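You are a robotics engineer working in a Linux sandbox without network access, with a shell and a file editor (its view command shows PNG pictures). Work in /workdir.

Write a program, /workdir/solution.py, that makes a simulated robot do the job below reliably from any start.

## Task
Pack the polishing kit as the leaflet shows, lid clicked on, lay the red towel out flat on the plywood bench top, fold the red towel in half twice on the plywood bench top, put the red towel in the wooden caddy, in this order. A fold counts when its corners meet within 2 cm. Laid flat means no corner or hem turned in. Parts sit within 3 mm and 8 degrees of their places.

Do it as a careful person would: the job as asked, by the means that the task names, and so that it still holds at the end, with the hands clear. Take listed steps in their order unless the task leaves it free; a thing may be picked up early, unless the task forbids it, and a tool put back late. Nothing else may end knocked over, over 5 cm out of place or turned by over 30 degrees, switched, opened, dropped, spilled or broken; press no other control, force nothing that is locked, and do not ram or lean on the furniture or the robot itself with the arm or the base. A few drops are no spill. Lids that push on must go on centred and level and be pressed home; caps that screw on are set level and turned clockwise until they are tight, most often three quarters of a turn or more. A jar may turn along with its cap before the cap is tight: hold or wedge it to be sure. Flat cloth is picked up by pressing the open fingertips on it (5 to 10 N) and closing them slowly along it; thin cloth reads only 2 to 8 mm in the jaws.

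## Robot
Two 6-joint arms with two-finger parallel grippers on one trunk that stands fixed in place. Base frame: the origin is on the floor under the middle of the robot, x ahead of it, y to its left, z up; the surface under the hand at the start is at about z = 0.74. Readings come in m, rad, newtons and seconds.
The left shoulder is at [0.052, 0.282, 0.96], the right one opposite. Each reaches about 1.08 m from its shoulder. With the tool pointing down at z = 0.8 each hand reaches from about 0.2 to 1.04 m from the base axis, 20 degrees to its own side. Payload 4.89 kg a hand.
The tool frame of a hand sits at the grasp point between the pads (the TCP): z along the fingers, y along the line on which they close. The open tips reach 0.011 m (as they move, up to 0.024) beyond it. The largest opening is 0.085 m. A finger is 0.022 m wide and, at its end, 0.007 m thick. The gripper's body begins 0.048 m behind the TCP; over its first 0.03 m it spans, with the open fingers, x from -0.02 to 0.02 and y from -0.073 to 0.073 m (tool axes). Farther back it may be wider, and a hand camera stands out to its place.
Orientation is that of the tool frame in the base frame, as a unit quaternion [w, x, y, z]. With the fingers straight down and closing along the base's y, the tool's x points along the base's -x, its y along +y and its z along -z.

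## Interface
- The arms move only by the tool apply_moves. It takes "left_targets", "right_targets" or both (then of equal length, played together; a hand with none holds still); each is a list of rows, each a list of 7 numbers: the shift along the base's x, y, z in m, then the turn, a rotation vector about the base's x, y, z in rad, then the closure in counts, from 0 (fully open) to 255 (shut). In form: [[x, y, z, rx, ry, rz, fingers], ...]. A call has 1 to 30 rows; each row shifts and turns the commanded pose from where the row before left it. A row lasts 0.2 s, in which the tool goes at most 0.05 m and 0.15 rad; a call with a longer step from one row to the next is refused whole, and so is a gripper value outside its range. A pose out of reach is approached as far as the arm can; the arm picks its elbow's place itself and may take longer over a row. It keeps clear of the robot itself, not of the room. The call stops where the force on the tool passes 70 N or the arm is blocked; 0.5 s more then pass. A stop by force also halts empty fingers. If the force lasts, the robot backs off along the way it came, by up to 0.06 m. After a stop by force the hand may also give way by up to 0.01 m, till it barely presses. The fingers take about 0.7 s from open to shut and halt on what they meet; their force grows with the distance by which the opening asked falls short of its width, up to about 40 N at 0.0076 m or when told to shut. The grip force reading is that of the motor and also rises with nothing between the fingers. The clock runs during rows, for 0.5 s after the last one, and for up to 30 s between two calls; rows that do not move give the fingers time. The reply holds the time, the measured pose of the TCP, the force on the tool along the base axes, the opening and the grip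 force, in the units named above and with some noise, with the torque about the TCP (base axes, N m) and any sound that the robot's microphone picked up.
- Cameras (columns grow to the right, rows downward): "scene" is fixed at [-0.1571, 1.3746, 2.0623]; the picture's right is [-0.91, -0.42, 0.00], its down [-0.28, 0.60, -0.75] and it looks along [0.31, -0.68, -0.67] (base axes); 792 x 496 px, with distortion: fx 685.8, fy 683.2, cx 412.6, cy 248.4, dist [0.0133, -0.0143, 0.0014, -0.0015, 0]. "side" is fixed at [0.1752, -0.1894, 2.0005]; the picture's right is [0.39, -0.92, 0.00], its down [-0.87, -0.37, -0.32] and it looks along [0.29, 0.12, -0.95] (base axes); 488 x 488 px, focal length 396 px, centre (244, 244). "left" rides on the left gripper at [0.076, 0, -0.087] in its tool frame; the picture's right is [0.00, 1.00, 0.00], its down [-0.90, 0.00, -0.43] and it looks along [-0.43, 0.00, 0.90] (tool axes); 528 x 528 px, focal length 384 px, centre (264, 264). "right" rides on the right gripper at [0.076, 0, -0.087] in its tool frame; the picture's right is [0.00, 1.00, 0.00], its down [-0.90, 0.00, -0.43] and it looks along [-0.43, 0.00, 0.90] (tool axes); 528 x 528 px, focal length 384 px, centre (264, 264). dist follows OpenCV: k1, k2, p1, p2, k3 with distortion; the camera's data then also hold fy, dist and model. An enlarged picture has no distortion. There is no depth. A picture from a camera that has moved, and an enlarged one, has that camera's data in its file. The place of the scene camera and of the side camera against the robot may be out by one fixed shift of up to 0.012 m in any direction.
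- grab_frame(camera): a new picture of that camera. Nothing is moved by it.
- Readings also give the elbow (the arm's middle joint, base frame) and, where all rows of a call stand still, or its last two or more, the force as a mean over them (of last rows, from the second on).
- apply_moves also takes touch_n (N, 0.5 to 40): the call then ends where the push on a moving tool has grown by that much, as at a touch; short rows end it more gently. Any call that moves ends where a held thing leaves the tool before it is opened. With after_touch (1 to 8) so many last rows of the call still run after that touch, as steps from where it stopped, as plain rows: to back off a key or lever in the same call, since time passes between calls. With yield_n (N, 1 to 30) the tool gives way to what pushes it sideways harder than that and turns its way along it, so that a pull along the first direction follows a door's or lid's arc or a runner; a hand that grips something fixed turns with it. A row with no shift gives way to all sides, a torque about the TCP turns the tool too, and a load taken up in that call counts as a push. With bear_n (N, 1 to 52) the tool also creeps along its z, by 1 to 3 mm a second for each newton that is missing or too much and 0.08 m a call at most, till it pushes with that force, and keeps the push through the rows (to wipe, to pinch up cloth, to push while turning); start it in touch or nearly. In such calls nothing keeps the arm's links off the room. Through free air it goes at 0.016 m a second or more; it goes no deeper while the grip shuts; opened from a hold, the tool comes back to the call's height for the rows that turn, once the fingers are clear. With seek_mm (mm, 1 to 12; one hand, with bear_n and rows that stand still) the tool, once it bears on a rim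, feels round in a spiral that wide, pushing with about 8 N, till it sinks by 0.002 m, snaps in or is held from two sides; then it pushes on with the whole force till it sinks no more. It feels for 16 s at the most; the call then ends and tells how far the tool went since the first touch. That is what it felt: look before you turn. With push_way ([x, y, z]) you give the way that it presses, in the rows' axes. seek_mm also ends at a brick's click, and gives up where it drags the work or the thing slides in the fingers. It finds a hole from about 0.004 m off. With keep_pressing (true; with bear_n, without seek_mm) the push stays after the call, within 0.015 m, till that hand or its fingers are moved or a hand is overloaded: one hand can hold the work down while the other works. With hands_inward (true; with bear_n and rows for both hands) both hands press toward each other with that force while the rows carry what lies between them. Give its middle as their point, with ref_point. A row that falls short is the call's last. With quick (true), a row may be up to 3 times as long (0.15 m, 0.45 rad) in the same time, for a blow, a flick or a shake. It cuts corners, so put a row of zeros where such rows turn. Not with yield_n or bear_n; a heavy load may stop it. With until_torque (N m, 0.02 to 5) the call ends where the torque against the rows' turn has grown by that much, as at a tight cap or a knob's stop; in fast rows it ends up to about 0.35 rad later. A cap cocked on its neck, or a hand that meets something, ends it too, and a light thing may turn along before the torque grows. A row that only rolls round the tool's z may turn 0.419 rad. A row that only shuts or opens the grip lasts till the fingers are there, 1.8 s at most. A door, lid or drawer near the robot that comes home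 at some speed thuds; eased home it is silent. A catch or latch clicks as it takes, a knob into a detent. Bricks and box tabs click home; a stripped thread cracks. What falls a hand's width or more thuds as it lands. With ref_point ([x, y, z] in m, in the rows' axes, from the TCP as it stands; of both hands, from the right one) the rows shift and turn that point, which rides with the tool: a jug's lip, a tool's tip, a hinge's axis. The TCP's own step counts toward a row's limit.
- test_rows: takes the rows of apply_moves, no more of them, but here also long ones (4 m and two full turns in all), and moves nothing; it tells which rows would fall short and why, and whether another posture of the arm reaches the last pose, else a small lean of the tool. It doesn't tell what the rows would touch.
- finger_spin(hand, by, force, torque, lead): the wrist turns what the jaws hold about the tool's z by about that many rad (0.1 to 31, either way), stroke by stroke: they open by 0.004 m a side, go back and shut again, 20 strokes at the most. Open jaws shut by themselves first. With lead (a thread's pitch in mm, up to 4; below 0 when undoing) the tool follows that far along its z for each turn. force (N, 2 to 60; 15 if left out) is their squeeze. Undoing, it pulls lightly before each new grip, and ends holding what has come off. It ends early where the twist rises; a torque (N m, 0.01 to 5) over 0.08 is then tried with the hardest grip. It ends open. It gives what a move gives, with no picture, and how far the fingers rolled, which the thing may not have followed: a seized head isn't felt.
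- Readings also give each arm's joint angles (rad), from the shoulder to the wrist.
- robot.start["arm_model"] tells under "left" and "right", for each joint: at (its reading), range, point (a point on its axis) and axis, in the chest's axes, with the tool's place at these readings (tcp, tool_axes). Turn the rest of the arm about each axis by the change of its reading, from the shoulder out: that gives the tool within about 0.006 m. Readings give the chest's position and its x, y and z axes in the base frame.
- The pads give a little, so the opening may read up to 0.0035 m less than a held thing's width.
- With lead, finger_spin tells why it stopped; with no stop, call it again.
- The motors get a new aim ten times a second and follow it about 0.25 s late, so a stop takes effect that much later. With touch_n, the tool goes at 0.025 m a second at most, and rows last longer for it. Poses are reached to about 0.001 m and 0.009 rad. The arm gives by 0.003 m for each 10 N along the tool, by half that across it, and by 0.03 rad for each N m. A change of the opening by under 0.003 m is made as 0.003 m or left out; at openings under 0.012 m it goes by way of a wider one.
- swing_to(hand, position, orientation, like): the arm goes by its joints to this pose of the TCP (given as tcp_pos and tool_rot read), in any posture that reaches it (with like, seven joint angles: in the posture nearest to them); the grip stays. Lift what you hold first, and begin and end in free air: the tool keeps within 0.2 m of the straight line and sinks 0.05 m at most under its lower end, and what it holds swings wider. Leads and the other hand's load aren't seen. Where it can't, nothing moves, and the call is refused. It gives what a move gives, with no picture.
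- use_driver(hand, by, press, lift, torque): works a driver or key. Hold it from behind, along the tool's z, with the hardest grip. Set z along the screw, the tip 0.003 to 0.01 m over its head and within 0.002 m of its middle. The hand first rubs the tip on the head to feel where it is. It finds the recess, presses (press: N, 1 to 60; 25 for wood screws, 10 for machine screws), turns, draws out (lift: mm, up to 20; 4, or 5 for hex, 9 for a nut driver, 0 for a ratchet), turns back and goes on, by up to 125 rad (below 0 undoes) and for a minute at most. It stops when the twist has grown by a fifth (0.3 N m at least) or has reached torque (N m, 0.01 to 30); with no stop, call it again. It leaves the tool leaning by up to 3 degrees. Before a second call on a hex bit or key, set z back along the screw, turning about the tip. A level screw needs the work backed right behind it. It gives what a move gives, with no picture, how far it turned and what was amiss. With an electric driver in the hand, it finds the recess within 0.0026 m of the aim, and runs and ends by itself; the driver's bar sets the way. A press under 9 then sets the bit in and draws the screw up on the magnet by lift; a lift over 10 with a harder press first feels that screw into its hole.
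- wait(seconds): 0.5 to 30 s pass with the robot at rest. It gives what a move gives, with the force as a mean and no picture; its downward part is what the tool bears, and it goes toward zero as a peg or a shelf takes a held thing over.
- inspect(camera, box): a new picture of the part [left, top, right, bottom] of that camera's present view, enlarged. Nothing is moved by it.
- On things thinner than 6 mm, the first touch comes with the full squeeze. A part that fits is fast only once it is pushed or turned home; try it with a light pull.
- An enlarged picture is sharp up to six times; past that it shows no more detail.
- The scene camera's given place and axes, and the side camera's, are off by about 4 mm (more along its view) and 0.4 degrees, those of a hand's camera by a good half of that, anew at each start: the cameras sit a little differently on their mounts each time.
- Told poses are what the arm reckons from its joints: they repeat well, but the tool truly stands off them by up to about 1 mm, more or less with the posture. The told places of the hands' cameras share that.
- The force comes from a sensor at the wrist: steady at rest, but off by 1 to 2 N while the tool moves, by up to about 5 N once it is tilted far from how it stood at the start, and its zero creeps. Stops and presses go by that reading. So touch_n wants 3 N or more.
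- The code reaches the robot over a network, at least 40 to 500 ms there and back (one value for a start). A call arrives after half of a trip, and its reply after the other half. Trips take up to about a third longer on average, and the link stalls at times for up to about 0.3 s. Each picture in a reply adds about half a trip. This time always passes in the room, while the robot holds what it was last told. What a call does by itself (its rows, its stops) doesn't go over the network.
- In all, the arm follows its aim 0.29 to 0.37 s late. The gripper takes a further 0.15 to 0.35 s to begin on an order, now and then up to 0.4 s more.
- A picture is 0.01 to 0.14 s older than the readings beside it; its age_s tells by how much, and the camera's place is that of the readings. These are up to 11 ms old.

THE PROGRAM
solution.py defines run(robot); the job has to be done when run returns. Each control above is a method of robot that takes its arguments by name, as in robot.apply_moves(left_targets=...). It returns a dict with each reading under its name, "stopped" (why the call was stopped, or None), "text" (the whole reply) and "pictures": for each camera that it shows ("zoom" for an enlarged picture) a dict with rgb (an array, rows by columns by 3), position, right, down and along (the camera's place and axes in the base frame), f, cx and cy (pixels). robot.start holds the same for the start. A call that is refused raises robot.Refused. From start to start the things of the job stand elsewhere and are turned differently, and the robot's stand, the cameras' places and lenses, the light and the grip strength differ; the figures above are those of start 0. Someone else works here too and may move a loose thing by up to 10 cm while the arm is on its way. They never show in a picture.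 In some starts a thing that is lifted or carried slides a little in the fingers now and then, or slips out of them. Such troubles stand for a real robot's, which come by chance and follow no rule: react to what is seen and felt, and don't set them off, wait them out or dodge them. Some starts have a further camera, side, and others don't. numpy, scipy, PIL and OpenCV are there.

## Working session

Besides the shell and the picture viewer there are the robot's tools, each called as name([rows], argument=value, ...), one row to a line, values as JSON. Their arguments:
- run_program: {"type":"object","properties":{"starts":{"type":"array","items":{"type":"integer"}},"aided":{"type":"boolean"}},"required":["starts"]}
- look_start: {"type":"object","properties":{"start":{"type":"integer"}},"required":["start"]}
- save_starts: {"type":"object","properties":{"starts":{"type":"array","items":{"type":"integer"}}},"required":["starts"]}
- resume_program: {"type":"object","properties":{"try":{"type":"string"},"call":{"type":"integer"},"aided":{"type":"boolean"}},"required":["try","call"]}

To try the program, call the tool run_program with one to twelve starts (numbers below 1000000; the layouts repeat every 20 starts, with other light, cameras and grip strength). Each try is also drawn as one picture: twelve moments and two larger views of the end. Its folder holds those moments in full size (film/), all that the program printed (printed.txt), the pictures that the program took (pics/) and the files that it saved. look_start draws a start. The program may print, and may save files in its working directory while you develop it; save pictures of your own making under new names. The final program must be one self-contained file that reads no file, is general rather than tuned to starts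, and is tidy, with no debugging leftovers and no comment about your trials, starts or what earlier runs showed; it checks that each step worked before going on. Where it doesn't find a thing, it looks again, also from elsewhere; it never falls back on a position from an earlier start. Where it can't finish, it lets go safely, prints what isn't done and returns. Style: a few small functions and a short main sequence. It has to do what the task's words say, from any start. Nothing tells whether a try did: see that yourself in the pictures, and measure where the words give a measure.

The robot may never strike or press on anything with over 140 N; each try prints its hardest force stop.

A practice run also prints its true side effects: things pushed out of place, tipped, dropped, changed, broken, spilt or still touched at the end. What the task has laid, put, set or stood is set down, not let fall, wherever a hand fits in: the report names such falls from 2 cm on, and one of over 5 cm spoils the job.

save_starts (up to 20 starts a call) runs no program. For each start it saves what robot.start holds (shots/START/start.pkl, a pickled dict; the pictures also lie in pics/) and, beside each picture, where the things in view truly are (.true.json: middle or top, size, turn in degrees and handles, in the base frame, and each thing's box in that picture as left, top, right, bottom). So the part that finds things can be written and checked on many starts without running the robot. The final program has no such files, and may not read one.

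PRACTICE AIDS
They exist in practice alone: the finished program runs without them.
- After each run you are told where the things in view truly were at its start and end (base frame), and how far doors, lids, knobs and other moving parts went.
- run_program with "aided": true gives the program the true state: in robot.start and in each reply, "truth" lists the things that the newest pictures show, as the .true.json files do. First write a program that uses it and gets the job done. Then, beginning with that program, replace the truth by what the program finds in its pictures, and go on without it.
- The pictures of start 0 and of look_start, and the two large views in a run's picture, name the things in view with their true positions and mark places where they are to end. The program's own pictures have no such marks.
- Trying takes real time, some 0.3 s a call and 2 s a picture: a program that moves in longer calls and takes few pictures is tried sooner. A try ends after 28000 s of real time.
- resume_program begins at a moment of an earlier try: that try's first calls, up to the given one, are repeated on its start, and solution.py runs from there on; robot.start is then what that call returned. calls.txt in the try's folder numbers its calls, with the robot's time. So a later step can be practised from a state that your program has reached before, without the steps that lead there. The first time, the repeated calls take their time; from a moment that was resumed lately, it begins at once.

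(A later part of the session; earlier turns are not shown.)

```bash
cd /workdir && ls && wc -l src/*.py && cat src/c_kit.py
```

```text
dev.sh
devlib.py
exp.py
exp2.py
exp3.py
exp_drop.py
exp_fold.py
exp_pinch.py
exp_stow.py
final.sh
grid.py
lib0.py
pick.py
pics
py
runs
sh_log.py
sheet.py
sheets.py
shots
solution.py
src
src_083
start0
tmp
tools.py
vis.py
  289 src/a_motion.py
  245 src/b_vision.py
  426 src/c_kit.py
  262 src/d_towel.py
  261 src/e_fold.py
   56 src/f_main.py
 1539 total
# ---------------------------------------------------------------- finding the kit

class Job:
    """The robot and all that it has found out."""

    def __init__(self, robot):
        self.robot, self.arms, self.room = robot, Arms(robot), Room()
        self.mounts = {hand: np.zeros(6) for hand in HANDS}
        self.packed = []
        self.grip = None

    def look(self, hand=RIGHT):
        return View(self.robot.grab_frame(camera=hand)["pictures"][hand], self.mounts[hand])

    def look_from(self, pose):
        self.arms.travel({RIGHT: pose}, 0.125, rest=2, width=OPEN)
        return self.look()


def in_sight(view, points):
    """Whether the points lie within the picture and clear of the open fingers."""
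    column, row = view.pixel(points).T
    return (abs(column - 264) < 250) & (10 < row) & (row < np.where(abs(column - 264) < 100, 450, 310))


def grounds(view, room, part):
    """The points of bench, tray, block or tin on which the part may rest, to judge by its colours."""
    for (pixel, _), level in product(patches(view, part), (0, TRAY_FLOOR, CADDY_TOP)):
        spot = view.point(pixel, BENCH + level + 0.6 * part.height)
        if (in_sight(view, spot) and room.front < spot[0] < room.leaflet + 0.03 and spot[1] > room.wall
                and any(room.level(spot[:2] + 0.015 * heading(angle)) == level for angle in range(6))):
            on_tin = part is LID and np.linalg.norm((spot - seat_of(room, LID))[:2]) < 0.03
            yield at(spot, SOCKET_FLOOR + 0.026 if on_tin else level)


def possible(room, part, foot, axis):
    """Whether the part can be at this place: not within a wall, not in the leaflet, not as the wax in the tin."""
    middle = foot + axis * part.height / 2
    if part is STICK and TIN in room.places and np.linalg.norm(middle - room.places[TIN][0] - 0.025 * UP) < 0.03:
        return False
    if axis[2] > 0.5 and not (room.level(foot) == CADDY_TOP if foot[2] > BENCH + BLOCK_TOP
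                              else room.off_walls(foot) > part.radius - 0.008):
        return False
    return foot[0] < room.leaflet - 0.012


def find_part(view, room, part):
    """The part's foot and axis as this picture shows them, or None."""
    fits = []
    for ground in grounds(view, room, part):
        fits.append((*fit_part(view, part, ground, reach=25), UP))
        if part is not LID:
            fits.append(fit_lying(view, part, ground + part.radius * UP))
        if part is TIN:
            fits.append((*fit_part(view, part, ground + part.height * UP, -UP, reach=25), -UP))
    fits = [fit for fit in fits if possible(room, part, *fit[1:])]
    score, *place = max(fits, key=lambda fit: fit[0] + 0.05 * fit[2][2], default=(0,))
    return place if score > part.sure else None


def track(view, part, place, within):
    """The part's place as a close picture shows it; it must still be about where it was."""
    foot, axis = place
    if axis[2]:
        score, *found = *fit_part(view, part, foot, axis, reach=30), axis
    else:
        score, *found = fit_lying(view, part, foot + axis * part.height / 2, [bearing(axis)])
    note("track", part, float(score), found[0] - foot)  #D
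    if score < 0.55 * part.sure or np.linalg.norm(found[0] - foot) > within:
        raise Trouble(f"the {part.name} is not where it was")
    return found


def survey(job):
    """Look over the bench from several places until the caddy and all loose parts are found."""
    room, views = job.room, []
    room.caddy, room.places, room.towel = None, {}, []
    for ahead, y, z, yaw in [(0.15, -0.3, 1.2, 0), (0.1, 0, 1.17, 0), (0.22, -0.18, 1.15, 0.7),
                             (0.04, -0.35, 1.15, 0), (0.1, 0.08, 1.08, 0.6)]:
        views.append(job.look_from((room.front + ahead, y, z, yaw + 0.15 * (room.setbacks % 3), -0.05, 0)))
        if room.caddy is None and (found := find_caddy(views[-1], job.packed))[0] > 0.65:
            room.caddy = found[1]
            room.places.update({part: (seat_of(room, part), UP) for part in job.packed})
        for part in KIT:
            if room.caddy is not None and part not in room.places and (place := find_part(views[-1], room, part)):
                room.places[part] = place
        cloth = views[-1].chart(views[-1].shares["towel"], (0, -1), (60, 90), 0.02)
        room.towel += list(0.02 * np.argwhere(cloth > 0.9) - (0, 1))
        if len(room.places) == len(KIT):
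            break
    if room.caddy is None:
        raise Trouble("cannot see the caddy")
    return views


def calibrate_camera(job):
    """Look at the tin with the hand turned several ways, to learn how the camera really sits."""
    views = survey(job)
    if TIN not in job.room.places:
        raise Trouble("cannot see the wax tin")
    foot, _ = job.room.places[TIN]
    for yaw in (-1.6, 1.6, 0):
        options = [(posed(foot, (0.02, 0, 0.14), (turn, lean, 0)), 0.03 * abs(lean) + 0.004 * abs(turn - yaw))
                   for turn, lean in product(YAWS, LEANS)]
        views.append(job.look_from(job.room.best_pose(RIGHT, options, OPEN)[0]))
    fits = [(view, *fit_part(view, TIN, foot)) for view in views]
    tops = [(view, place + TIN.height * UP) for view, score, place in fits if score > 0.7]
    if min(score for _, score, _ in fits[-3:]) < 0.7 or np.ptp([top for _, top in tops], axis=0).max() > 0.015:
        raise Trouble("the tin did not stay in one place")
    job.mounts[RIGHT] = calibrate([(view, view.pixel(top), top[2]) for view, top in tops])


# ---------------------------------------------------------------- handling the kit

YAWS = np.arange(-2.2, 2.21, 0.2)
LEANS = np.arange(-0.6, 0.61, 0.1)
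TIPPING = (1.07, -0.5)                      # two leans a quarter turn apart


@dataclass
class Grip:
    """A part in the right hand: its foot and its axis in the tool frame."""
    part: Part
    foot: np.ndarray
    axis: np.ndarray

    @classmethod
    def at(cls, part, place, pose):
        back = attitude(pose[3:]).inv()
        return cls(part, back.apply(place[0] - pose[:3]), back.apply(place[1].copy()))

    def place(self, pose):
        turn = attitude(pose[3:])
        return pose[:3] + turn.apply(self.foot), turn.apply(self.axis)

    def upright(self, foot, yaw):
        """The pose that stands the part on this point."""
        return posed(foot, self.foot, (yaw, np.arctan2(self.axis[0], -self.axis[2]), 0))


def grasp_pose(part, place, angles):
    """The pose that has the fingertips on both sides of the part."""
    foot, axis = place
    corner = 0.011 * abs(np.sin(angles[1]))
    if axis[2] > 0.5:
        tips = foot + (part.grip + corner) * UP
    else:
        depth = min(0.014, (part.height / 2 if axis[2] else part.radius) - 0.003)
        tips = foot + axis * (part.height / 2 - 0.002 * (not axis[2])) + (corner - depth) * UP
    return posed(tips, (0, 0, tip_reach(2 * part.radius)), angles)


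def seat_of(room, part):
    """Where the part's foot is to end."""
    return at(from_caddy(room.caddy, [part.socket, SOCKET_ROW]), SOCKET_FLOOR + 0.022 * (part is LID))


def plan_seating(room, part):
    """Angles of the hand for taking the standing part and for seating it, with one lean for both."""
    plans = []
    for lean in LEANS:
        (take, first), (put, second) = [
            room.best_pose(RIGHT, [(grasp_pose(part, place, (yaw, lean, 0)), 0.002 * abs(yaw)) for yaw in YAWS],
                           2 * part.radius + spare, ignore)
            for place, spare, ignore in [(room.places[part], 0.016, [part]),
                                         ((seat_of(room, part), UP), 0.008, [part, TIN, "caddy"])]]
        plans.append((min(first, second) + 0.2 * (first + second) - 0.025 * abs(lean), take[3:], put[3:]))
    return max(plans, key=lambda plan: plan[0])[1:]


def sight_seat(job, part, angles):
    """Look at the part's socket, or at the tin for the lid, from close by."""
    seat = seat_of(job.room, part)
    view = job.look_from(shifted(grasp_pose(part, (seat, UP), angles), 0.09 * UP))
    if part is LID:
        score, middle = fit_part(view, TIN, at(seat, SOCKET_FLOOR), reach=20, sunk=BLOCK_TOP - SOCKET_FLOOR)
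    else:
        score, middle = fit_socket(view, part, seat[:2])
    if score < 0.55:
        raise Trouble(f"the place for the {part.name} is not where it was")
    job.room.caddy[:2] += middle[:2] - seat[:2]


def take(job, part, angles):
    """Come down on the part in stages, looking at it each time, and grip it."""
    arms, room, width = job.arms, job.room, 2 * part.radius + 0.016
    for over in (0.1, 0.06):
        view = job.look_from(shifted(grasp_pose(part, room.places[part], angles), over * UP))
        room.places[part] = track(view, part, room.places[part], 0.014)
    pose = grasp_pose(part, room.places[part], angles)
    arms.go(RIGHT, shifted(pose, 0.06 * UP), width=width, rest=2)
    if not (arms.go(RIGHT, pose, step=0.01, touch_n=4) and arms.settle(RIGHT, pose)):
        raise Trouble(f"the way down to the {part.name} is blocked")
    if room.places[part][1][2] > 0.5:
        track(job.look(), part, room.places[part], 0.008)
    arms.jaws([RIGHT], 2 * part.radius - 0.003, rows=3)
    arms.jaws([RIGHT], 2 * part.radius - 0.016, rows=3)
    if abs(arms.width(RIGHT) - 2 * part.radius + 0.002) > 0.006:
        raise Trouble(f"the {part.name} is not in the hand")
    job.grip = Grip.at(part, room.places.pop(part), pose)
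    job.grip.foot[1] = 0


def lift_needed(room, grip, pose):
    """How far the pose must rise for hand and part to clear what is under them, even if the part slides down."""
    (foot, axis), part, radius = grip.place(pose), grip.part, grip.part.radius
    slide = min(0.016, part.height - part.grip)
    ends = np.array([foot, foot + axis * part.height]) + (radius * abs(axis[2]) - slide) * UP
    balls = np.r_[hand_balls(pose, 2 * radius), np.c_[ends, [radius] * 2]]
    lifts = [np.where(aside < balls[:, 3] + 0.012, balls[:, 3] + 0.008 - above, -1)
             for aside, above in room.obstacles(balls)]
    return max(np.max(lifts), BENCH + room.level(foot) + 0.004 - (balls[-2:, 2] - radius).min(),
               BENCH + 0.003 - (balls[:-2, 2] - balls[:-2, 3]).min())


def carry(job, goal):
    """Bring the held part over the goal, slowly and no higher than the things on the way need."""
    room, grip, start, routes = job.room, job.grip, job.arms.pose(RIGHT), []
    way = goal - start
    count = 3 + int(max(np.linalg.norm(way[:2]) / 0.015, np.abs(way[3:]).sum() / 0.12))
    share = np.linspace(0, 1, count)
    for bulge, skew in [(0, 1), *product((-0.16, -0.1, -0.05, 0.05, 0.1, 0.16), (0.6, 1.6))]:
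        poses = start + np.outer(share, way)
        poses[:, :2] += np.outer(bulge * np.sin(np.pi * share ** skew), across(heading(bearing(way))))
        heights = poses[:, 2] + [lift_needed(room, grip, pose) for pose in poses]
        steps = np.abs(np.subtract.outer(range(count), range(count)))
        poses[:, 2] = (heights - 0.012 * np.maximum(steps - 1, 0)).max(axis=1)
        feet = np.array([grip.place(pose)[0] for pose in poses])
        tight = min(min(room.clearance(RIGHT, pose, 2 * grip.part.radius) for pose in poses[1:-1:2]),
                    feet[1:, 0].min() - room.front - 0.03, 0)
        length = np.linalg.norm(np.diff(poses[:, :2], axis=0), axis=1).sum()
        routes.append((length * (np.mean(feet[:, 2]) - BENCH + 0.03) - tight, poses))
    _, poses = min(routes, key=lambda route: route[0])
    if not (job.arms.go(RIGHT, *poses, step=0.024, rest=1) and job.arms.settle(RIGHT, poses[-1])):
        raise Trouble(f"the {grip.part.name} slipped out")


def lower(job, pose, force):
    """Come straight down until something bears; give how far over the pose that was."""
    job.arms.go(RIGHT, shifted(pose, -0.007 * UP), step=0.002, touch_n=force)
    return job.arms.pose(RIGHT)[2] - pose[2]


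def let_go(job):
    """Open the right hand a little and lift it clear."""
    arms, job.grip = job.arms, None
    arms.jaws([RIGHT], min(OPEN, arms.width(RIGHT) + 0.012), rows=3)
    for _ in range(2):
        if arms.raise_by([RIGHT], max(0, BENCH + 0.125 - arms.pose(RIGHT)[2]), step=0.02):
            break


def free_spot(room, near):
    """A clear place on the bench, in easy reach and not far from this point."""
    points = np.array([at(xy) for xy in product(np.arange(room.front + 0.12, min(room.leaflet - 0.15, 0.76), 0.02),
                                                np.arange(room.wall + 0.25, 0.05, 0.02))])
    gaps = [aside for aside, _ in room.obstacles(points, ["caddy"])]
    gaps.append((np.abs(to_caddy(room.caddy, points[:, :2])) - CADDY_HALF).max(axis=1))
    gaps += [np.linalg.norm(points[:, :2] - point, axis=1) + 0.03 for point in room.towel]
    return points[np.argmax(np.minimum(np.min(gaps, axis=0), 0.09) - 0.1 * np.linalg.norm(points - near, axis=1))]


def grasps_along(part, place, leans):
    """Poses with these leans that take a fallen part by its sides."""
    yaws = [yaw for yaw in bearing(place[1]) + np.pi * np.arange(-1, 2) if abs(yaw) < 2.3]
    return [grasp_pose(part, place, (yaw, lean, 0)) for yaw, lean in product(yaws, leans)]


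def righting_grasp(room, part, place):
    """The best pose for taking a fallen part so that the hand can tip it upright, and its worth."""
    options = [(pose, 0) for pose in grasps_along(part, place, TIPPING)
               if pose[4] * heading(pose[3]) @ place[1][:2] > 0]
    return room.best_pose(RIGHT, options, 2 * part.radius + 0.016, [part], enough=0.01)


def set_aside(job, lean=None):
    """Put the held part down at a clear place: on its foot or, given a lean, on its side and ready to be stood up."""
    room, grip, pose = job.room, job.grip, job.arms.pose(RIGHT)
    spot, middle = free_spot(room, pose[:3]), grip.foot + grip.axis * grip.part.height / 2
    if lean is None:
        options = [(grip.upright(spot, yaw), 0.002 * abs(yaw - pose[3])) for yaw in YAWS]
    else:
        goals = [posed(spot + grip.part.radius * UP, middle, (yaw, lean, 0)) for yaw in YAWS]
        options = [(goal, 0.001 * abs(goal[3]) - 2 * righting_grasp(room, grip.part, grip.place(goal))[1])
                   for goal in goals]
    goal, _ = room.best_pose(RIGHT, options, 2 * grip.part.radius + 0.012)
    carry(job, goal)
    lower(job, goal, 5)
    note("aside", job.arms.pose(RIGHT)[:3] - goal[:3], goal)  #D
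    let_go(job)
    room.caddy = None


def stand_up(job, part):
    """Stand a fallen part on its foot, or else lay it where there is room to do that."""
    room, place = job.room, job.room.places[part]
    pose, worth = righting_grasp(room, part, place)
    if worth < 0.004:
        options = [(pose, 0.02 * abs(pose[4])) for pose in grasps_along(part, place, LEANS)]
        pose, _ = room.best_pose(RIGHT, options, 2 * part.radius + 0.016, [part])
    note("stand", part, place[0], place[1], worth, pose)  #D
    take(job, part, pose[3:])
    set_aside(job, pose[4] if worth < 0.004 else None)


def turn_over(job, part):
    """Lay an upturned part on its side."""
    options = [(grasp_pose(part, job.room.places[part], (yaw, lean, 0)), 0.002 * abs(yaw))
               for yaw, lean in product(YAWS, TIPPING)]
    pose, _ = job.room.best_pose(RIGHT, options, 2 * part.radius + 0.016, [part])
    take(job, part, pose[3:])
    set_aside(job, sum(TIPPING) - pose[4])


def pull_free(job, part, views):
    """A part that shows only as a patch by a wall of the caddy leans there: draw it away, so that it lies flat."""
    arms, room = job.arms, job.room
    spots = [(size, view.point(pixel, BENCH + CADDY_TOP)) for view in views for pixel, size in patches(view, part)]
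    spots = [(size, *spot) for size, spot in spots if -0.01 < room.off_walls(spot) < 0.03 and size > 100]
    if not spots:
        raise Trouble(f"cannot see the {part.name}")
    spot, ways = np.array(max(spots)[1:3]), room.caddy[2] + np.arange(4) * np.pi / 2
    out = max(map(heading, ways), key=lambda way: room.off_walls(spot + 0.025 * way))
    spot += (0.04 - room.off_walls(spot + 0.025 * out)) * out
    options = [(pose, 0.02 * abs(pose[4]))
               for pose in grasps_along(part, (at(spot, 0.025) - np.r_[out, 0] * part.height / 2, np.r_[out, 0]), LEANS)]
    pose, _ = room.best_pose(RIGHT, options, OPEN)
    note("pull", part, spot, out, pose)  #D
    arms.travel({RIGHT: shifted(pose, 0.06 * UP)}, 0.125, width=OPEN)
    arms.go(RIGHT, pose, step=0.01, touch_n=4)
    arms.jaws([RIGHT], 2 * part.radius - 0.004, rows=5)
    arms.go(RIGHT, shifted(arms.pose(RIGHT), np.r_[0.04 * out, 0.002]), step=0.01)
    let_go(job)
    room.caddy = None


def seat_part(job, yaw):
    """Carry the held part to its seat and set it in."""
    arms, part = job.arms, job.grip.part
    home = job.grip.upright(seat_of(job.room, part), yaw)
    carry(job, home)
    view = job.look()
    inhand(job, view, job.grip)  #D
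    if not caddy_stays(view, job.room.caddy):
        raise Trouble("the caddy has moved")
    short = lower(job, home, 12)
    if abs(short) > 0.003: note("down", part, short)  #D
    if short > 0.004:
        arms.jaws([RIGHT], arms.asked[RIGHT], rows=2, bear_n=12, seek_mm=4, push_way=[0, 0, -1])
        note("seek", part, arms.pose(RIGHT)[:3] - home[:3])  #D
        if arms.pose(RIGHT)[2] - home[2] > 0.008:
            raise Trouble(f"the {part.name} does not go in")
        job.room.caddy[:2] += 0.5 * (arms.pose(RIGHT) - home)[:2]
    let_go(job)


def press_home(job, part, angles):
    """Feel with the fingertips whether the part sits at its depth; the lid is pressed until it clicks."""
    arms, width = job.arms, 0.026 if part in (TIN, LID) else 0.0
    pose = posed(seat_of(job.room, part) + part.height * UP, (0, 0, tip_reach(width)), angles)
    pose[2] += 0.011 * abs(np.sin(angles[1]))
    arms.travel({RIGHT: shifted(pose, 0.025 * UP)}, 0.125, width=width, rest=2)
    proud = lower(job, pose, 5)
    if abs(proud) > 0.003: note("top", part, proud)  #D
    job.room.places[part] = (seat_of(job.room, part) + max(0, proud / 2) * UP, UP)
    for force in (35, 48):
        if part is LID and -0.005 < proud < 0.006 and (force == 35 or not arms.clicked):
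            arms.jaws([RIGHT], width, rows=8, bear_n=force, push_way=[0, 0, -1])
    arms.raise_by([RIGHT], 0.006, step=0.003)
    let_go(job)
    return -0.005 < proud < 0.006 and (part is not LID or arms.clicked)


def pack(job, part):
    """One try at getting the part into its place, or at least to where it can be taken."""
    room, (foot, axis) = job.room, job.room.places[part]
    if axis[2] < 0.5:
        return turn_over(job, part) if axis[2] else stand_up(job, part)
    taking, putting = plan_seating(room, part)
    if room.level(foot) < BLOCK_TOP:
        sight_seat(job, part, putting)
        job.arms.clicked = False
        take(job, part, taking)
        seat_part(job, putting[0])
        if not press_home(job, part, putting):
            raise Trouble(f"the {part.name} does not sit in its place")
    elif np.linalg.norm((foot - seat_of(room, part))[:2]) > 0.012 or not press_home(job, part, putting):
        take(job, part, taking)
        return set_aside(job)
    job.packed.append(part)


def put_away(job):
    """After a mishap, set down whatever is still held; all must then be looked for afresh."""
    try:
        if job.grip and job.arms.width(RIGHT) > 2 * job.grip.part.radius - 0.008:
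            set_aside(job)
    except Trouble as trouble:
        print("Also:", trouble)
    let_go(job)
    job.room.caddy = None


def pack_kit(job):
    """Put the parts into their places in the leaflet's order."""
    job.arms.move({LEFT: [PARKED[LEFT]], RIGHT: [(0.48, -0.3, 1.2, 0, 0, 0)]}, rest=1)
    find_edges(job.look(), job.room)
    for _ in range(24):
        part = KIT[len(job.packed)]
        try:
            if not job.mounts[RIGHT].any():
                calibrate_camera(job)
            views = survey(job) if job.room.caddy is None or part not in job.room.places else []
            if part in job.room.places:
                pack(job, part)
            else:
                pull_free(job, part, views)
        except Trouble as trouble:
            print("Trying again:", trouble)
            job.room.setbacks += 1
            put_away(job)
        if len(job.packed) == len(KIT):
            return
    raise Trouble(f"the {KIT[len(job.packed)].name} is not in its place")
```

```bash
cd /workdir && cat src/a_motion.py src/b_vision.py src/f_main.py
```

```text
"""Pack the polishing kit, spread the red towel, fold it twice and lay it in the caddy.

A pose is [x, y, z, yaw, pitch, roll] of a TCP in the base frame; at zero angles the fingers point
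down and close along y. Lengths are in metres, angles in radians.
"""
from dataclasses import dataclass, field
from itertools import product

import cv2
import numpy as np
from scipy import ndimage
from scipy.optimize import least_squares
from scipy.spatial.transform import Rotation

LEFT, RIGHT = HANDS = ("left", "right")
SIDE, OTHER = {LEFT: 1, RIGHT: -1}, {LEFT: RIGHT, RIGHT: LEFT}
DOWN = Rotation.from_quat([0, 1, 0, 0])
UP = np.array([0.0, 0.0, 1.0])
AHEAD, ASIDE = np.eye(2)
BENCH = 0.74
OPEN = 0.085
LENS = np.array([0.076, 0.0, -0.087])       # hand camera, in the tool frame
PARKED = {LEFT: (0.36, 0.46, 1.05, 0, 0, 0), RIGHT: (0.40, -0.30, 1.05, 0, 0, 0)}


class Trouble(Exception):
    """A step did not work."""


# ---------------------------------------------------------------- geometry

def unit(v):
    return np.asarray(v, float) / np.linalg.norm(v)


def across(v):
    """The level vector a quarter turn to the left of v."""
    return np.array([-v[1], v[0]])


def heading(angle):
    return np.array([np.cos(angle), np.sin(angle)])


def bearing(v):
    return np.arctan2(v[1], v[0])


def at(xy, height=0.0):
    """The point at this height over the bench."""
    return np.array([xy[0], xy[1], BENCH + height])


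def attitude(angles):
    return Rotation.from_euler("ZYX", angles) * DOWN


def posed(point, offset, angles):
    """The pose that brings a point of the tool frame (offset) to a point of the base frame."""
    return np.r_[point - attitude(angles).apply(np.array(offset, float)), angles]


def shifted(pose, shift):
    return np.r_[pose[:3] + shift, pose[3:]]


def steps_along(poses):
    """The shift and the turn from each pose to the next."""
    turns = attitude(poses[:, 3:])
    return np.c_[np.diff(poses[:, :3], axis=0), (turns[1:] * turns[:-1].inv()).as_rotvec()]


def tip_reach(width):
    """How far the fingertips stand beyond the TCP at this opening."""
    return np.sqrt(0.0575 ** 2 - (width / 2 - 0.0055) ** 2) - 0.033


def arm_balls(hand, pose):
    """Spare reach of the arm at this pose, and balls (x, y, z, radius) that cover wrist and forearm."""
    along = attitude(pose[3:]).apply(UP)
    shoulder = np.array([0.06, 0.42 * SIDE[hand], 0.96])
    third = pose[:3] - 0.242 * along
    span = third - shoulder
    swing = bearing(span) + SIDE[hand] * np.arcsin(min(1, 0.134 / np.hypot(*span[:2])))
    normal = np.r_[across(heading(swing)), 0]
    back = -unit(np.cross(along, normal))
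    second = third + 0.1 * back
    first = second + 0.134 * SIDE[hand] * normal
    stretch = np.linalg.norm(first - shoulder)
    bend = np.sqrt(max(0, 0.167 - stretch ** 2 / 4))
    elbow = (shoulder + first) / 2 + bend * np.cross(unit(first - shoulder), normal)
    centres = [third, second + 0.02 * back, first + 0.015 * SIDE[hand] * normal, *np.linspace(first, elbow, 5)[1:]]
    return 0.817 - stretch, np.c_[centres, [0.06] * 7]


# ---------------------------------------------------------------- motion

class Arms:
    """Moves the hands along waypoints, always starting from where they are measured to be."""

    def __init__(self, robot):
        self.robot = robot
        self.now = robot.start
        self.clicked = False
        self.asked = {hand: OPEN if self.width(hand) > 0.08 else 0.0 for hand in HANDS}

    def pose(self, hand):
        turn = Rotation.from_quat(np.roll(self.now[hand + "_tool_rot"], -1))
        return np.r_[self.now[hand + "_tcp_pos"], (turn * DOWN.inv()).as_euler("ZYX")]

    def width(self, hand):
        return self.now[hand + "_grip_width"]

    def force(self, hand):
        return np.array(self.now[hand + "_force"])

    def send(self, steps, widths, **options):
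        """Play steps and openings for each hand; tell whether all of them ran."""
        rows = {hand + "_targets": np.c_[steps[hand], np.interp(widths[hand], (0, OPEN), (255, 0))].tolist()
                for hand in steps}
        for first in range(0, len(next(iter(rows.values()))), 30):
            chunk = {name: part[first:first + 30] for name, part in rows.items()}
            self.now = self.robot.apply_moves(**chunk, **options)
            self.clicked |= any(line.startswith("heard") and ("snap" in line or "click" in line)
                                for line in self.now["text"].splitlines())
            if self.now["stopped"]:
                return False
        return True

    def move(self, paths, step=0.04, width=None, rest=0, **options):
        """Lead the hands together through their waypoints, at most `step` a row.

        One width is taken up at once; with one for each waypoint, the jaws keep pace with the hands.
        """
        tracks, progress = {hand: [self.pose(hand)] for hand in paths}, []
        for done, goals in enumerate(zip(*paths.values())):
            legs = [np.array(goal, float) - tracks[hand][-1] for hand, goal in zip(paths, goals)]
            count = 1 + int(max(max(np.linalg.norm(leg[:3]) / step,
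                                    np.abs(leg[3:]).sum() / min(0.14, 6 * step + 0.02)) for leg in legs))
            shares = np.arange(1, count + 1) / count
            progress += list(done + shares)
            for hand, leg in zip(paths, legs):
                tracks[hand] += list(tracks[hand][-1] + np.outer(shares, leg))
        steps, widths = {}, {}
        for hand, track in tracks.items():
            steps[hand] = steps_along(np.array(track + track[-1:] * rest))
            marks = np.r_[self.asked[hand], width] if np.ndim(width) else [self.asked[hand] if width is None else width]
            widths[hand] = np.interp(progress + progress[-1:] * rest, range(len(marks)), marks)
            self.asked[hand] = marks[-1]
        return self.send(steps, widths, **options)

    def lead(self, paths, **options):
        """Move, and make sure that the hands get there."""
        if not self.move(paths, **options) or not self.stand_at({hand: path[-1] for hand, path in paths.items()}):
            note("miss", *[self.pose(hand)[:3] - poses[-1][:3] for hand, poses in paths.items()], [l[:130] for l in self.now["text"].splitlines() if "short" in l])  #D
            raise Trouble(self.now["stopped"] or "a hand does not get to its place")

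    def stand_at(self, poses):
        return all(np.linalg.norm(self.pose(hand)[:3] - pose[:3]) < 0.007 for hand, pose in poses.items())

    def reaches(self, paths):
        """Whether the arms can get through these waypoints."""
        rows = {}
        for hand, path in paths.items():
            steps = steps_along(np.array([self.pose(hand), *path]))
            rows[hand + "_targets"] = np.c_[steps, np.zeros(len(steps))].tolist()
        return "short" not in self.robot.test_rows(**rows)["text"]

    def go(self, hand, *waypoints, **options):
        return self.move({hand: waypoints}, **options)

    def settle(self, hand, pose):
        """Correct the last fraction of a millimetre; tell whether the pose is reached."""
        for _ in range(3):
            if np.linalg.norm(self.pose(hand)[:2] - pose[:2]) < 0.0004:
                break
            self.go(hand, pose, step=0.01, rest=1)
        return np.linalg.norm(self.pose(hand)[:3] - pose[:3]) < 0.003

    def jaws(self, hands, width, rows=1, **options):
        """Change the opening evenly over some rows while the hands stand still."""
        widths = {hand: np.linspace(self.asked[hand], width, rows + 1)[1:] for hand in hands}
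        self.asked.update(dict.fromkeys(hands, width))
        return self.send({hand: np.zeros((rows, 6)) for hand in hands}, widths, **options)

    def raise_by(self, hands, height, **options):
        return self.move({hand: [shifted(self.pose(hand), height * UP)] for hand in hands}, **options)

    def travel(self, goals, over=0.12, **options):
        """Rise until the TCPs are `over` the bench, cross, and come down to the goals."""
        paths = {}
        for hand, goal in goals.items():
            ends = [self.pose(hand), np.array(goal, float)]
            paths[hand] = [shifted(end, max(0, BENCH + over - end[2]) * UP) for end in ends] + ends[1:]
        there = self.move(paths, **options) and self.stand_at(goals)
        if not there: note("travel", [l[:150] for l in self.now["text"].splitlines() if "short" in l])  #D
        return there

    def park(self, *hands):
        if not self.stand_at({hand: PARKED[hand] for hand in hands}):
            self.travel({hand: PARKED[hand] for hand in hands}, 0.15, width=OPEN)


# ---------------------------------------------------------------- keeping clear

CADDY_HALF = np.array([0.118, 0.155])
CADDY_TOP, BLOCK_TOP, SOCKET_FLOOR, TRAY_FLOOR = 0.030, 0.027, 0.012, 0.005
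BLOCK_EDGE, SOCKET_ROW = 0.075, 0.112       # across the caddy, from its middle
TRAY = (0.0, -0.037)


def to_caddy(caddy, xy):
    along = heading(caddy[2])
    return (xy - caddy[:2]) @ np.c_[along, across(along)]


def from_caddy(caddy, xy):
    along = heading(caddy[2])
    return caddy[:2] + np.asarray(xy) @ np.array([along, across(along)])


def hand_balls(pose, width):
    """Balls (x, y, z, radius) that cover fingers, gripper and camera; the fingertips come first."""
    half, tip = width / 2, tip_reach(width)
    balls = [(x, side * y, z, radius) for x, y, z, radius in [
        (-0.008, half + 0.004, tip - 0.004, 0.004), (0.008, half + 0.004, tip - 0.004, 0.004),
        (0, half + 0.004, tip - 0.022, 0.011), (0, half + 0.012, tip - 0.045, 0.016),
        (0, 0.05, -0.065, 0.024)] for side in (-1, 1)]
    balls = np.array(balls + [(0, 0, -0.07, 0.025), (0, 0, -0.12, 0.045), (0.085, 0, -0.1, 0.03)])
    return np.c_[pose[:3] + attitude(pose[3:]).apply(balls[:, :3]), balls[:, 3]]


@dataclass
class Room:
    """What has been seen of the surroundings."""
    front: float = None                     # x of the bench's near edge
    wall: float = None                      # y of the bench's right edge, where the wall begins
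    leaflet: float = None                   # x of the leaflet's foot
    caddy: np.ndarray = None                # x, y, yaw
    places: dict = field(default_factory=dict)      # for each part, its foot and its axis
    towel: list = field(default_factory=list)       # points that the towel covers
    setbacks: int = 0                       # after each one, the hand looks and reaches a little differently

    def level(self, xy):
        """The height of what a thing at this place rests on."""
        local = to_caddy(self.caddy, xy[:2])
        if (np.abs(local) > CADDY_HALF).any():
            return 0.0
        return CADDY_TOP if local[1] > BLOCK_EDGE else TRAY_FLOOR

    def off_walls(self, points):
        """The points' level distance from the caddy's walls and socket block."""
        local = to_caddy(self.caddy, points[..., :2])
        outside = (np.abs(local) - CADDY_HALF).max(axis=-1)
        return np.maximum(outside, np.minimum(-outside - 0.008, BLOCK_EDGE - local[..., 1]))

    def home(self):
        """Where the flat towel's middle is in good reach of both hands and clear of the caddy."""
        corners = from_caddy(self.caddy, CADDY_HALF * list(product((-1, 1), repeat=2)))
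        return np.array([self.front + 0.2, max(0.04, corners[:, 1].max() + 0.2)])

    def obstacles(self, points, ignore=()):
        """For each low obstacle, the points' level distance from it and their height over it."""
        found = [] if "caddy" in ignore else [(self.off_walls(points), points[:, 2] - BENCH - CADDY_TOP)]
        for part, (foot, axis) in self.places.items():
            if part not in ignore:
                along = np.clip((points[:, :2] - foot[:2]) @ axis[:2], 0, part.height)
                aside = np.linalg.norm(points[:, :2] - foot[:2] - np.outer(along, axis[:2]), axis=1)
                top = foot[2] + (part.height if axis[2] > 0.5 else part.radius)
                found.append((aside - part.radius, points[:, 2] - top))
        return found

    def clearance(self, hand, pose, width, ignore=()):
        """The least room left to hand and wrist at this pose; spare reach counts as room too."""
        spare, arm = arm_balls(hand, pose)
        balls = np.r_[hand_balls(pose, width), arm]
        x, y, z, radius = balls.T
        gaps = [y - self.wall, 0.8 * (self.leaflet - x) + 0.58 * (z - BENCH), np.where(radius > 0.02, z - BENCH, 1)]
        gaps += [np.maximum(aside, above) for aside, above in self.obstacles(balls, ignore)]
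        return min(spare - 0.005, (np.array(gaps) - radius).min())

    def best_pose(self, hand, options, width, ignore=(), enough=0.02):
        """Of (pose, cost) options, the cheapest one that leaves room; and its worth."""
        worths = [min(self.clearance(hand, pose, width, ignore), enough) - cost for pose, cost in options]
        best = np.argmax([worth + 0.002 * np.sin(self.setbacks * (pose[3] + 1))
                          for worth, (pose, _) in zip(worths, options)])
        return options[best][0], worths[best]


# ---------------------------------------------------------------- seeing

# log(red/green), log(green/blue) and log(green), each less that of the bench top: middle, spread
COLOURS = {
    "wood": ((0.01, 0.0, -0.15), (0.04, 0.07, 0.40)),
    "pale": ((-0.06, -0.09, 0.10), (0.03, 0.05, 0.25)),
    "tray": ((0.21, 0.0, -0.40), (0.06, 0.09, 0.30)),
    "towel": ((0.60, -0.27, -0.65), (0.20, 0.07, 0.45)),
    "yellow": ((0.04, 0.55, 0.0), (0.08, 0.16, 0.30)),
    "grey": ((-0.15, -0.28, 0.15), (0.05, 0.07, 0.35)),
    "black": ((-0.13, -0.28, -1.15), (0.09, 0.12, 0.45)),
    "red": ((0.52, 0.13, -1.00), (0.12, 0.12, 0.30)),
    "brown": ((0.27, 0.16, -1.10), (0.08, 0.12, 0.25)),
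    "green": ((-0.33, 0.04, -0.90), (0.14, 0.09, 0.30)),
}


class View:
    """A picture of a hand camera; `mount` is the camera's shift and turn from its told place."""

    def __init__(self, picture, mount=np.zeros(6)):
        self.picture = picture
        self.remount(mount)
        light = np.log(cv2.GaussianBlur(picture["rgb"].astype(np.float32), (0, 0), 0.7) + 4)
        tint = np.dstack([light[..., 0] - light[..., 1], light[..., 1] - light[..., 2], light[..., 1]])
        wood = (abs(tint[..., 0] - 0.13) < 0.13) & (abs(tint[..., 1] - 0.32) < 0.12) & (tint[..., 2] > 3.9)
        self.tint = tint - (np.median(tint[wood], axis=0) if wood.any() else np.float32([0.13, 0.31, 5.0]))
        odds = {name: (1 + (((self.tint - middle) / spread) ** 2).sum(axis=2) / 8) ** -6
                for name, (middle, spread) in COLOURS.items()}
        total = sum(odds.values())
        self.shares = {name: (odd / total).astype(np.float32) for name, odd in odds.items()}
        lacquer = cv2.GaussianBlur(self.shares["red"], (0, 0), 8) > 0.15    # its gloss and its shade count too
        self.shares["red"] += lacquer * (self.shares["towel"] + self.shares["brown"])
        self.shares["pale"] += self.shares["grey"]

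    def remount(self, mount):
        axes = np.array([self.picture[name] for name in ("right", "down", "along")])
        self.place = self.picture["position"] + mount[:3] @ axes
        self.axes = Rotation.from_rotvec(mount[3:]).as_matrix() @ axes
        self.centre = np.array([self.picture["cx"], self.picture["cy"]]) - 0.5

    def pixel(self, points):
        seen = (points - self.place) @ self.axes.T
        return self.centre + self.picture["f"] * seen[..., :2] / np.maximum(seen[..., 2:], 0.01)

    def point(self, pixel, z):
        """Where the ray of a pixel meets the level z."""
        ray = np.r_[(pixel - self.centre) / self.picture["f"], 1] @ self.axes
        return self.place + ray * (z - self.place[2]) / ray[2]

    def sample(self, image, points):
        where = self.pixel(points).astype(np.float32)
        return cv2.remap(image, where[..., 0], where[..., 1], cv2.INTER_LINEAR)

    def chart(self, image, corner, size, cell, height=0.0):
        """The image laid out on a level grid, rows along x and columns along y."""
        grid = np.moveaxis(np.indices(size), 0, -1) * cell + corner
        return self.sample(image, np.dstack([grid, np.full(size, BENCH + height)]))


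def peak(scores, blur=1.0):
    """The highest score and its (row, column), to a fraction of a cell."""
    scores = np.pad(cv2.GaussianBlur(scores, (0, 0), blur), 1, mode="edge")
    row, column = np.array(np.unravel_index(scores[1:-1, 1:-1].argmax(), np.subtract(scores.shape, 2))) + 1
    lines = scores[row - 1:row + 2, column], scores[row, column - 1:column + 2]
    fine = [(c - a) / (2 * (2 * b - a - c) + 1e-9) for a, b, c in lines]
    return scores[row, column], np.array([row, column]) - 1 + fine


# ---------------------------------------------------------------- the kit

@dataclass(eq=False)
class Part:
    """A round part of the kit."""
    name: str
    profile: list           # (height, radius, colour of the band below), from the foot up
    keys: list              # the colours that give it away
    sure: float             # the match from which on it counts as found
    grip: float             # height of the fingertips over its foot when it is held
    socket: float           # its socket's place along the caddy

    def __post_init__(self):
        self.radius, self.height = self.profile[0][1], self.profile[-1][0]


TIN = Part("wax tin", [(0, .026, None), (0, .026, None), (.02, .026, "green"), (.03, .026, None), (.03, .0245, None),
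                       (.03, 0, "yellow")], ["yellow", "green"], 0.55, 0.020, -0.0765)
LID = Part("tin lid", [(0, .028, None), (.01, .028, None), (.01, .0275, None), (.01, 0, "grey")],
           ["grey"], 0.55, 0.002, -0.0765)
BRUSH = Part("brush", [(0, .017, None), (.002, .016, None), (.017, .016, "red"), (.031, .0135, "red"),
                       (.042, .0155, "red"), (.066, .018, None), (.072, .016, "pale")], ["red"], 0.4, 0.026, -0.0135)
PHIAL = Part("phial", [(0, .014, None), (.0175, .014, "brown"), (.044, .014, None), (.0495, .014, "brown"),
                       (.058, .0095, "brown"), (.072, .0095, "black")], ["black"], 0.3, 0.026, 0.0415)
STICK = Part("wax stick", [(0, .011, None), (.05, .011, "yellow")], ["yellow"], 0.55, 0.026, 0.0895)
KIT = [TIN, LID, BRUSH, PHIAL, STICK]
CHAMFER = 0.00125


def stencils(view, part, foot, axis, sunk):
    """For each colour of the part, weights that favour it where it would show and not round about."""
    side = unit(np.cross(axis, [0.3, 0.5, 0.01]))
    turns = np.linspace(0, 2 * np.pi, 32)
    circle = np.outer(np.cos(turns), side) + np.outer(np.sin(turns), np.cross(axis, side))
    rings = np.array([view.pixel(foot + max(height, sunk) * axis + radius * circle)
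                      for height, radius, _ in part.profile])
    rim = int(np.clip(0.25 * np.ptp(rings[0], axis=0).max(), 2, 12))
    corner = np.floor(rings.min(axis=(0, 1))) - rim
    size = np.minimum(rings.max(axis=(0, 1)) - corner + rim + 1, 600).astype(int)
    drawing = np.zeros(size[::-1], np.uint8)
    colours = [colour or (None if axis[2] > 0.5 else "pale") for _, _, colour in part.profile]
    for band in range(1, len(rings))[::1 if (view.place - foot) @ axis > 0 else -1]:
        hull = cv2.convexHull(np.int32(16 * (rings[band - 1:band + 1] - corner).reshape(-1, 2)))
        cv2.fillConvexPoly(drawing, hull, 1 + colours.index(colours[band]), shift=4)
    shown = {colour: drawing == 1 + colours.index(colour) for colour in colours[1:] if colour}
    trust = dict.fromkeys(shown, 1) | {"pale": 0.25 if axis[2] > 0.5 else 0.6}      # bristles turn grey in the shade
    area = max(sum(trust[colour] * shown[colour].sum() for colour in shown), 0.3 * np.count_nonzero(drawing), 1)
    return corner, size, {
        colour: np.float32((2 * mask - (ndimage.distance_transform_edt(~mask) <= rim)) * trust[colour] / area)
        for colour, mask in shown.items()}


def fit_part(view, part, foot, axis=UP, reach=12, rounds=3, sunk=0.0):
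    """Shift the part on its level until it matches the picture best: (score up to 1, foot)."""
    for _ in range(rounds):
        corner, size, weights = stencils(view, part, foot, axis, sunk)
        crop = np.c_[np.eye(2), reach - corner]
        score, shift = peak(sum(
            cv2.matchTemplate(cv2.warpAffine(view.shares[colour], crop, tuple(size + 2 * reach)), weight, cv2.TM_CCORR)
            for colour, weight in weights.items()))
        middle = foot + axis * part.height / 2
        foot = foot + view.point(view.pixel(middle) + shift[::-1] - reach, middle[2]) - middle
    return score, foot


def fit_lying(view, part, middle, angles=np.arange(0, 6.2, 0.39)):
    """The best match of the part on its side, near this middle and one of these directions: (score, foot, axis)."""
    def lying(angle, middle, reach):
        axis = np.r_[heading(angle), 0]
        score, foot = fit_part(view, part, middle - axis * part.height / 2, axis, reach, rounds=1)
        return score, angle, foot + axis * part.height / 2

    reach = int(0.025 * view.picture["f"] / np.linalg.norm(middle - view.place))
    score, angle, middle = max(lying(angle, middle, reach) for angle in angles)
    for step in (0.13, 0.04):
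        score, angle, middle = max(lying(angle + turn * step, middle, 8) for turn in range(-2, 3))
    axis = np.r_[heading(angle), 0]
    return score, middle - axis * part.height / 2, axis


def patches(view, part):
    """The middle pixel and the size of each patch of the part's colours."""
    for colour in part.keys:
        _, _, stats, middles = cv2.connectedComponentsWithStats(np.uint8(view.shares[colour] > 0.5))
        yield from ((middle, size) for middle, size in zip(middles[1:], stats[1:, 4]) if 25 < size < 30000)


def find_caddy(view, packed):
    """The caddy by its brown tray and walls, its dark empty sockets and the tin in it: (score, [x, y, yaw])."""
    cell, corner, size = 0.003, np.array([0.2, -0.9]), (320, 380)
    brown = view.chart(view.shares["tray"], corner, size, cell, BLOCK_TOP)
    dark = view.chart(np.clip(-view.tint[..., 2], 0, 0.8), corner, size, cell, BLOCK_TOP)
    tin = view.chart(view.shares["grey" if LID in packed else "yellow"], corner, size, cell, SOCKET_FLOOR + TIN.height)
    grid = (np.moveaxis(np.indices((141, 141)), 0, -1) - 70) * cell

    def contrast(chart, inside, outside):
        return cv2.matchTemplate(chart, np.float32(inside / inside.sum() - outside / outside.sum()), cv2.TM_CCORR)

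    def match(yaw):
        local = to_caddy(np.array([0, 0, yaw]), grid)
        beyond = (np.abs(local) - CADDY_HALF).max(axis=2)
        block = (local[..., 1] > BLOCK_EDGE) & (beyond < -0.008)
        scores = contrast(brown, (beyond < 0) & ~block, block | (abs(beyond - 0.014) < 0.008))
        for part in (TIN, BRUSH, PHIAL, STICK):
            rim = np.linalg.norm(local - [part.socket, SOCKET_ROW], axis=2) - part.radius - CHAMFER
            if part not in packed:
                scores += 0.25 * contrast(dark, abs(rim + 0.004) < 0.004, abs(rim - 0.004) < 0.004)
            elif part is TIN:
                scores += 0.35 * contrast(tin, rim < -0.002, abs(rim - 0.008) < 0.006)
        score, where = peak(scores)
        return score, (*(corner + (where + 70) * cell), yaw)

    yaw = max(map(match, np.arange(-np.pi, np.pi, 0.08)))[1][2]
    score, caddy = max(map(match, yaw + np.arange(-0.06, 0.061, 0.01)))
    return score, np.array(caddy)


def caddy_stays(view, caddy):
    """Whether the socket block still shows where it was, with brown wood on both sides."""
    along = np.linspace(-0.105, 0.105, 60)
    agreement = []
    for row, height, brown in [(0.06, TRAY_FLOOR, 1), (0.081, BLOCK_TOP, 0), (0.143, BLOCK_TOP, 0),
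                               (0.151, CADDY_TOP, 1)]:
        points = np.c_[from_caddy(caddy, np.c_[along, [row] * 60]), [BENCH + height] * 60]
        shown = (np.abs(view.pixel(points) - [264, 130]) < [255, 125]).all(axis=1)
        share = view.sample(view.shares["tray"] + view.shares["brown"], points[None])[0]
        agreement += list(np.abs(share - brown)[shown] < 0.5)
    return len(agreement) < 20 or np.mean(agreement) > 0.65


def fit_socket(view, part, guess, reach=0.012):
    """The rim of a part's socket near the guess: (share of the rim that shows, middle)."""
    cell, radius = 0.0002, part.radius + CHAMFER
    half, free = int(radius / cell) + 6, int(reach / cell)
    corner = guess - (half + free) * cell
    chart = view.chart(view.tint[..., 2].copy(), corner, (2 * (half + free) + 1,) * 2, cell, BLOCK_TOP)
    slope = np.dstack(np.gradient(cv2.GaussianBlur(chart, (0, 0), 1.2)))
    slope /= np.linalg.norm(slope, axis=2, keepdims=True) + 0.004
    grid = (np.moveaxis(np.indices((2 * half + 1,) * 2), 0, -1) - half) * cell
    span = np.linalg.norm(grid, axis=2, keepdims=True) + 1e-9
    ring = np.exp(-0.5 * ((span - radius) / 0.0003) ** 2)
    score, where = peak(cv2.matchTemplate(slope, np.float32(ring * grid / span / ring.sum()), cv2.TM_CCORR))
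    return score, corner + (where + half) * cell


def find_edges(view, room):
    """Note the bench's near and right edges and the leaflet's foot, as far as they show."""
    cell, corner, size = 0.004, np.array([0.2, -0.9]), (240, 280)
    seen = view.chart(np.ones(view.tint.shape[:2], np.float32), corner, size, cell) > 0.99
    grey = view.chart(view.shares["grey"] + view.shares["black"], corner, size, cell) > 0.5
    top = ndimage.binary_opening(seen & ~grey, iterations=3)
    pieces, _ = ndimage.label(top)
    top = ndimage.binary_fill_holes(pieces == np.bincount(pieces[top]).argmax())
    near, right = top.argmax(axis=0), top.argmax(axis=1)
    room.front = corner[0] + cell * (2 + np.percentile(near[top.any(axis=0)], 40))
    first = int((room.front - corner[0]) / cell)
    room.wall = corner[1] + cell * (2 + np.percentile(right[first + 5:first + 50], 60))
    paper = view.chart(view.shares["grey"], corner, size, cell)[first + 80:first + 135, 100:200] > 0.5
    rows = np.flatnonzero(paper.mean(axis=1) > 0.25)
    room.leaflet = corner[0] + cell * (first + 80 + (rows[0] if len(rows) else 35))


def calibrate(sightings):
    """The camera mounting that brings together the sightings (view, pixel, z) of one point."""
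    def errors(guess):
        misses = [guess[:6] / [0.0025, 0.0025, 0.003, 0.004, 0.004, 0.004]]
        for view, pixel, z in sightings:
            view.remount(guess[:6])
            point = view.point(pixel, z)
            misses.append((point[:2] - guess[6:]) / (0.003 * np.linalg.norm(point - view.place)))
        return np.concatenate(misses)

    view, pixel, z = sightings[-1]
    return least_squares(errors, np.r_[np.zeros(6), view.point(pixel, z)[:2]], x_scale=0.001).x[:6]




# ---------------------------------------------------------------- the job

def persist(job, step, *details):
    """Do a step on the towel; after a mishap, let go and begin it again."""
    for setbacks in range(3):
        job.room.setbacks = setbacks
        try:
            return step(job, *details)
        except Trouble as trouble:
            if setbacks == 2:
                raise
            print("Trying again:", trouble)
            clear_hands(job)


def clear_hands(job):
    """Set down what the hands hold of the towel, and take them out of the way."""
    arms = job.arms
    holding = [hand for hand in HANDS if 0.0006 < arms.width(hand) < 0.012 and arms.asked[hand] == 0]
    if holding:
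        arms.move({hand: [np.r_[max(arms.pose(hand)[0], job.room.front + 0.05), arms.pose(hand)[1], BENCH + 0.07,
                                arms.pose(hand)[3:]]] for hand in holding}, step=0.012, touch_n=8)
        arms.jaws(holding, 0.04, rows=4)
    arms.park(*HANDS)


def lay_flat(job):
    persist(job, spread)


def fold_twice(job):
    """After each fold, the towel is turned so that the side to be taken next faces the robot."""
    for folds, angle in enumerate((0.5 * np.pi, 0.75 * np.pi)):
        persist(job, fold, folds)
        persist(job, turn_towel, folds + 1, angle)


def put_in_caddy(job):
    persist(job, stow)
    check_tray(job)


def run(robot):
    job = Job(robot)
    begin(job)  #D
    steps = {"pack the kit": pack_kit, "lay the towel flat": lay_flat,
             "fold the towel twice": fold_twice, "put the towel in the caddy": put_in_caddy}
    for done, step in enumerate(steps.values()):
        try:
            step(job)
        except Exception as trouble:        # whatever it was, the hands must still let go
            print(f"Stopped: {trouble}. Not done: " + "; ".join(list(steps)[done:]))
            break
    clear_hands(job)
```

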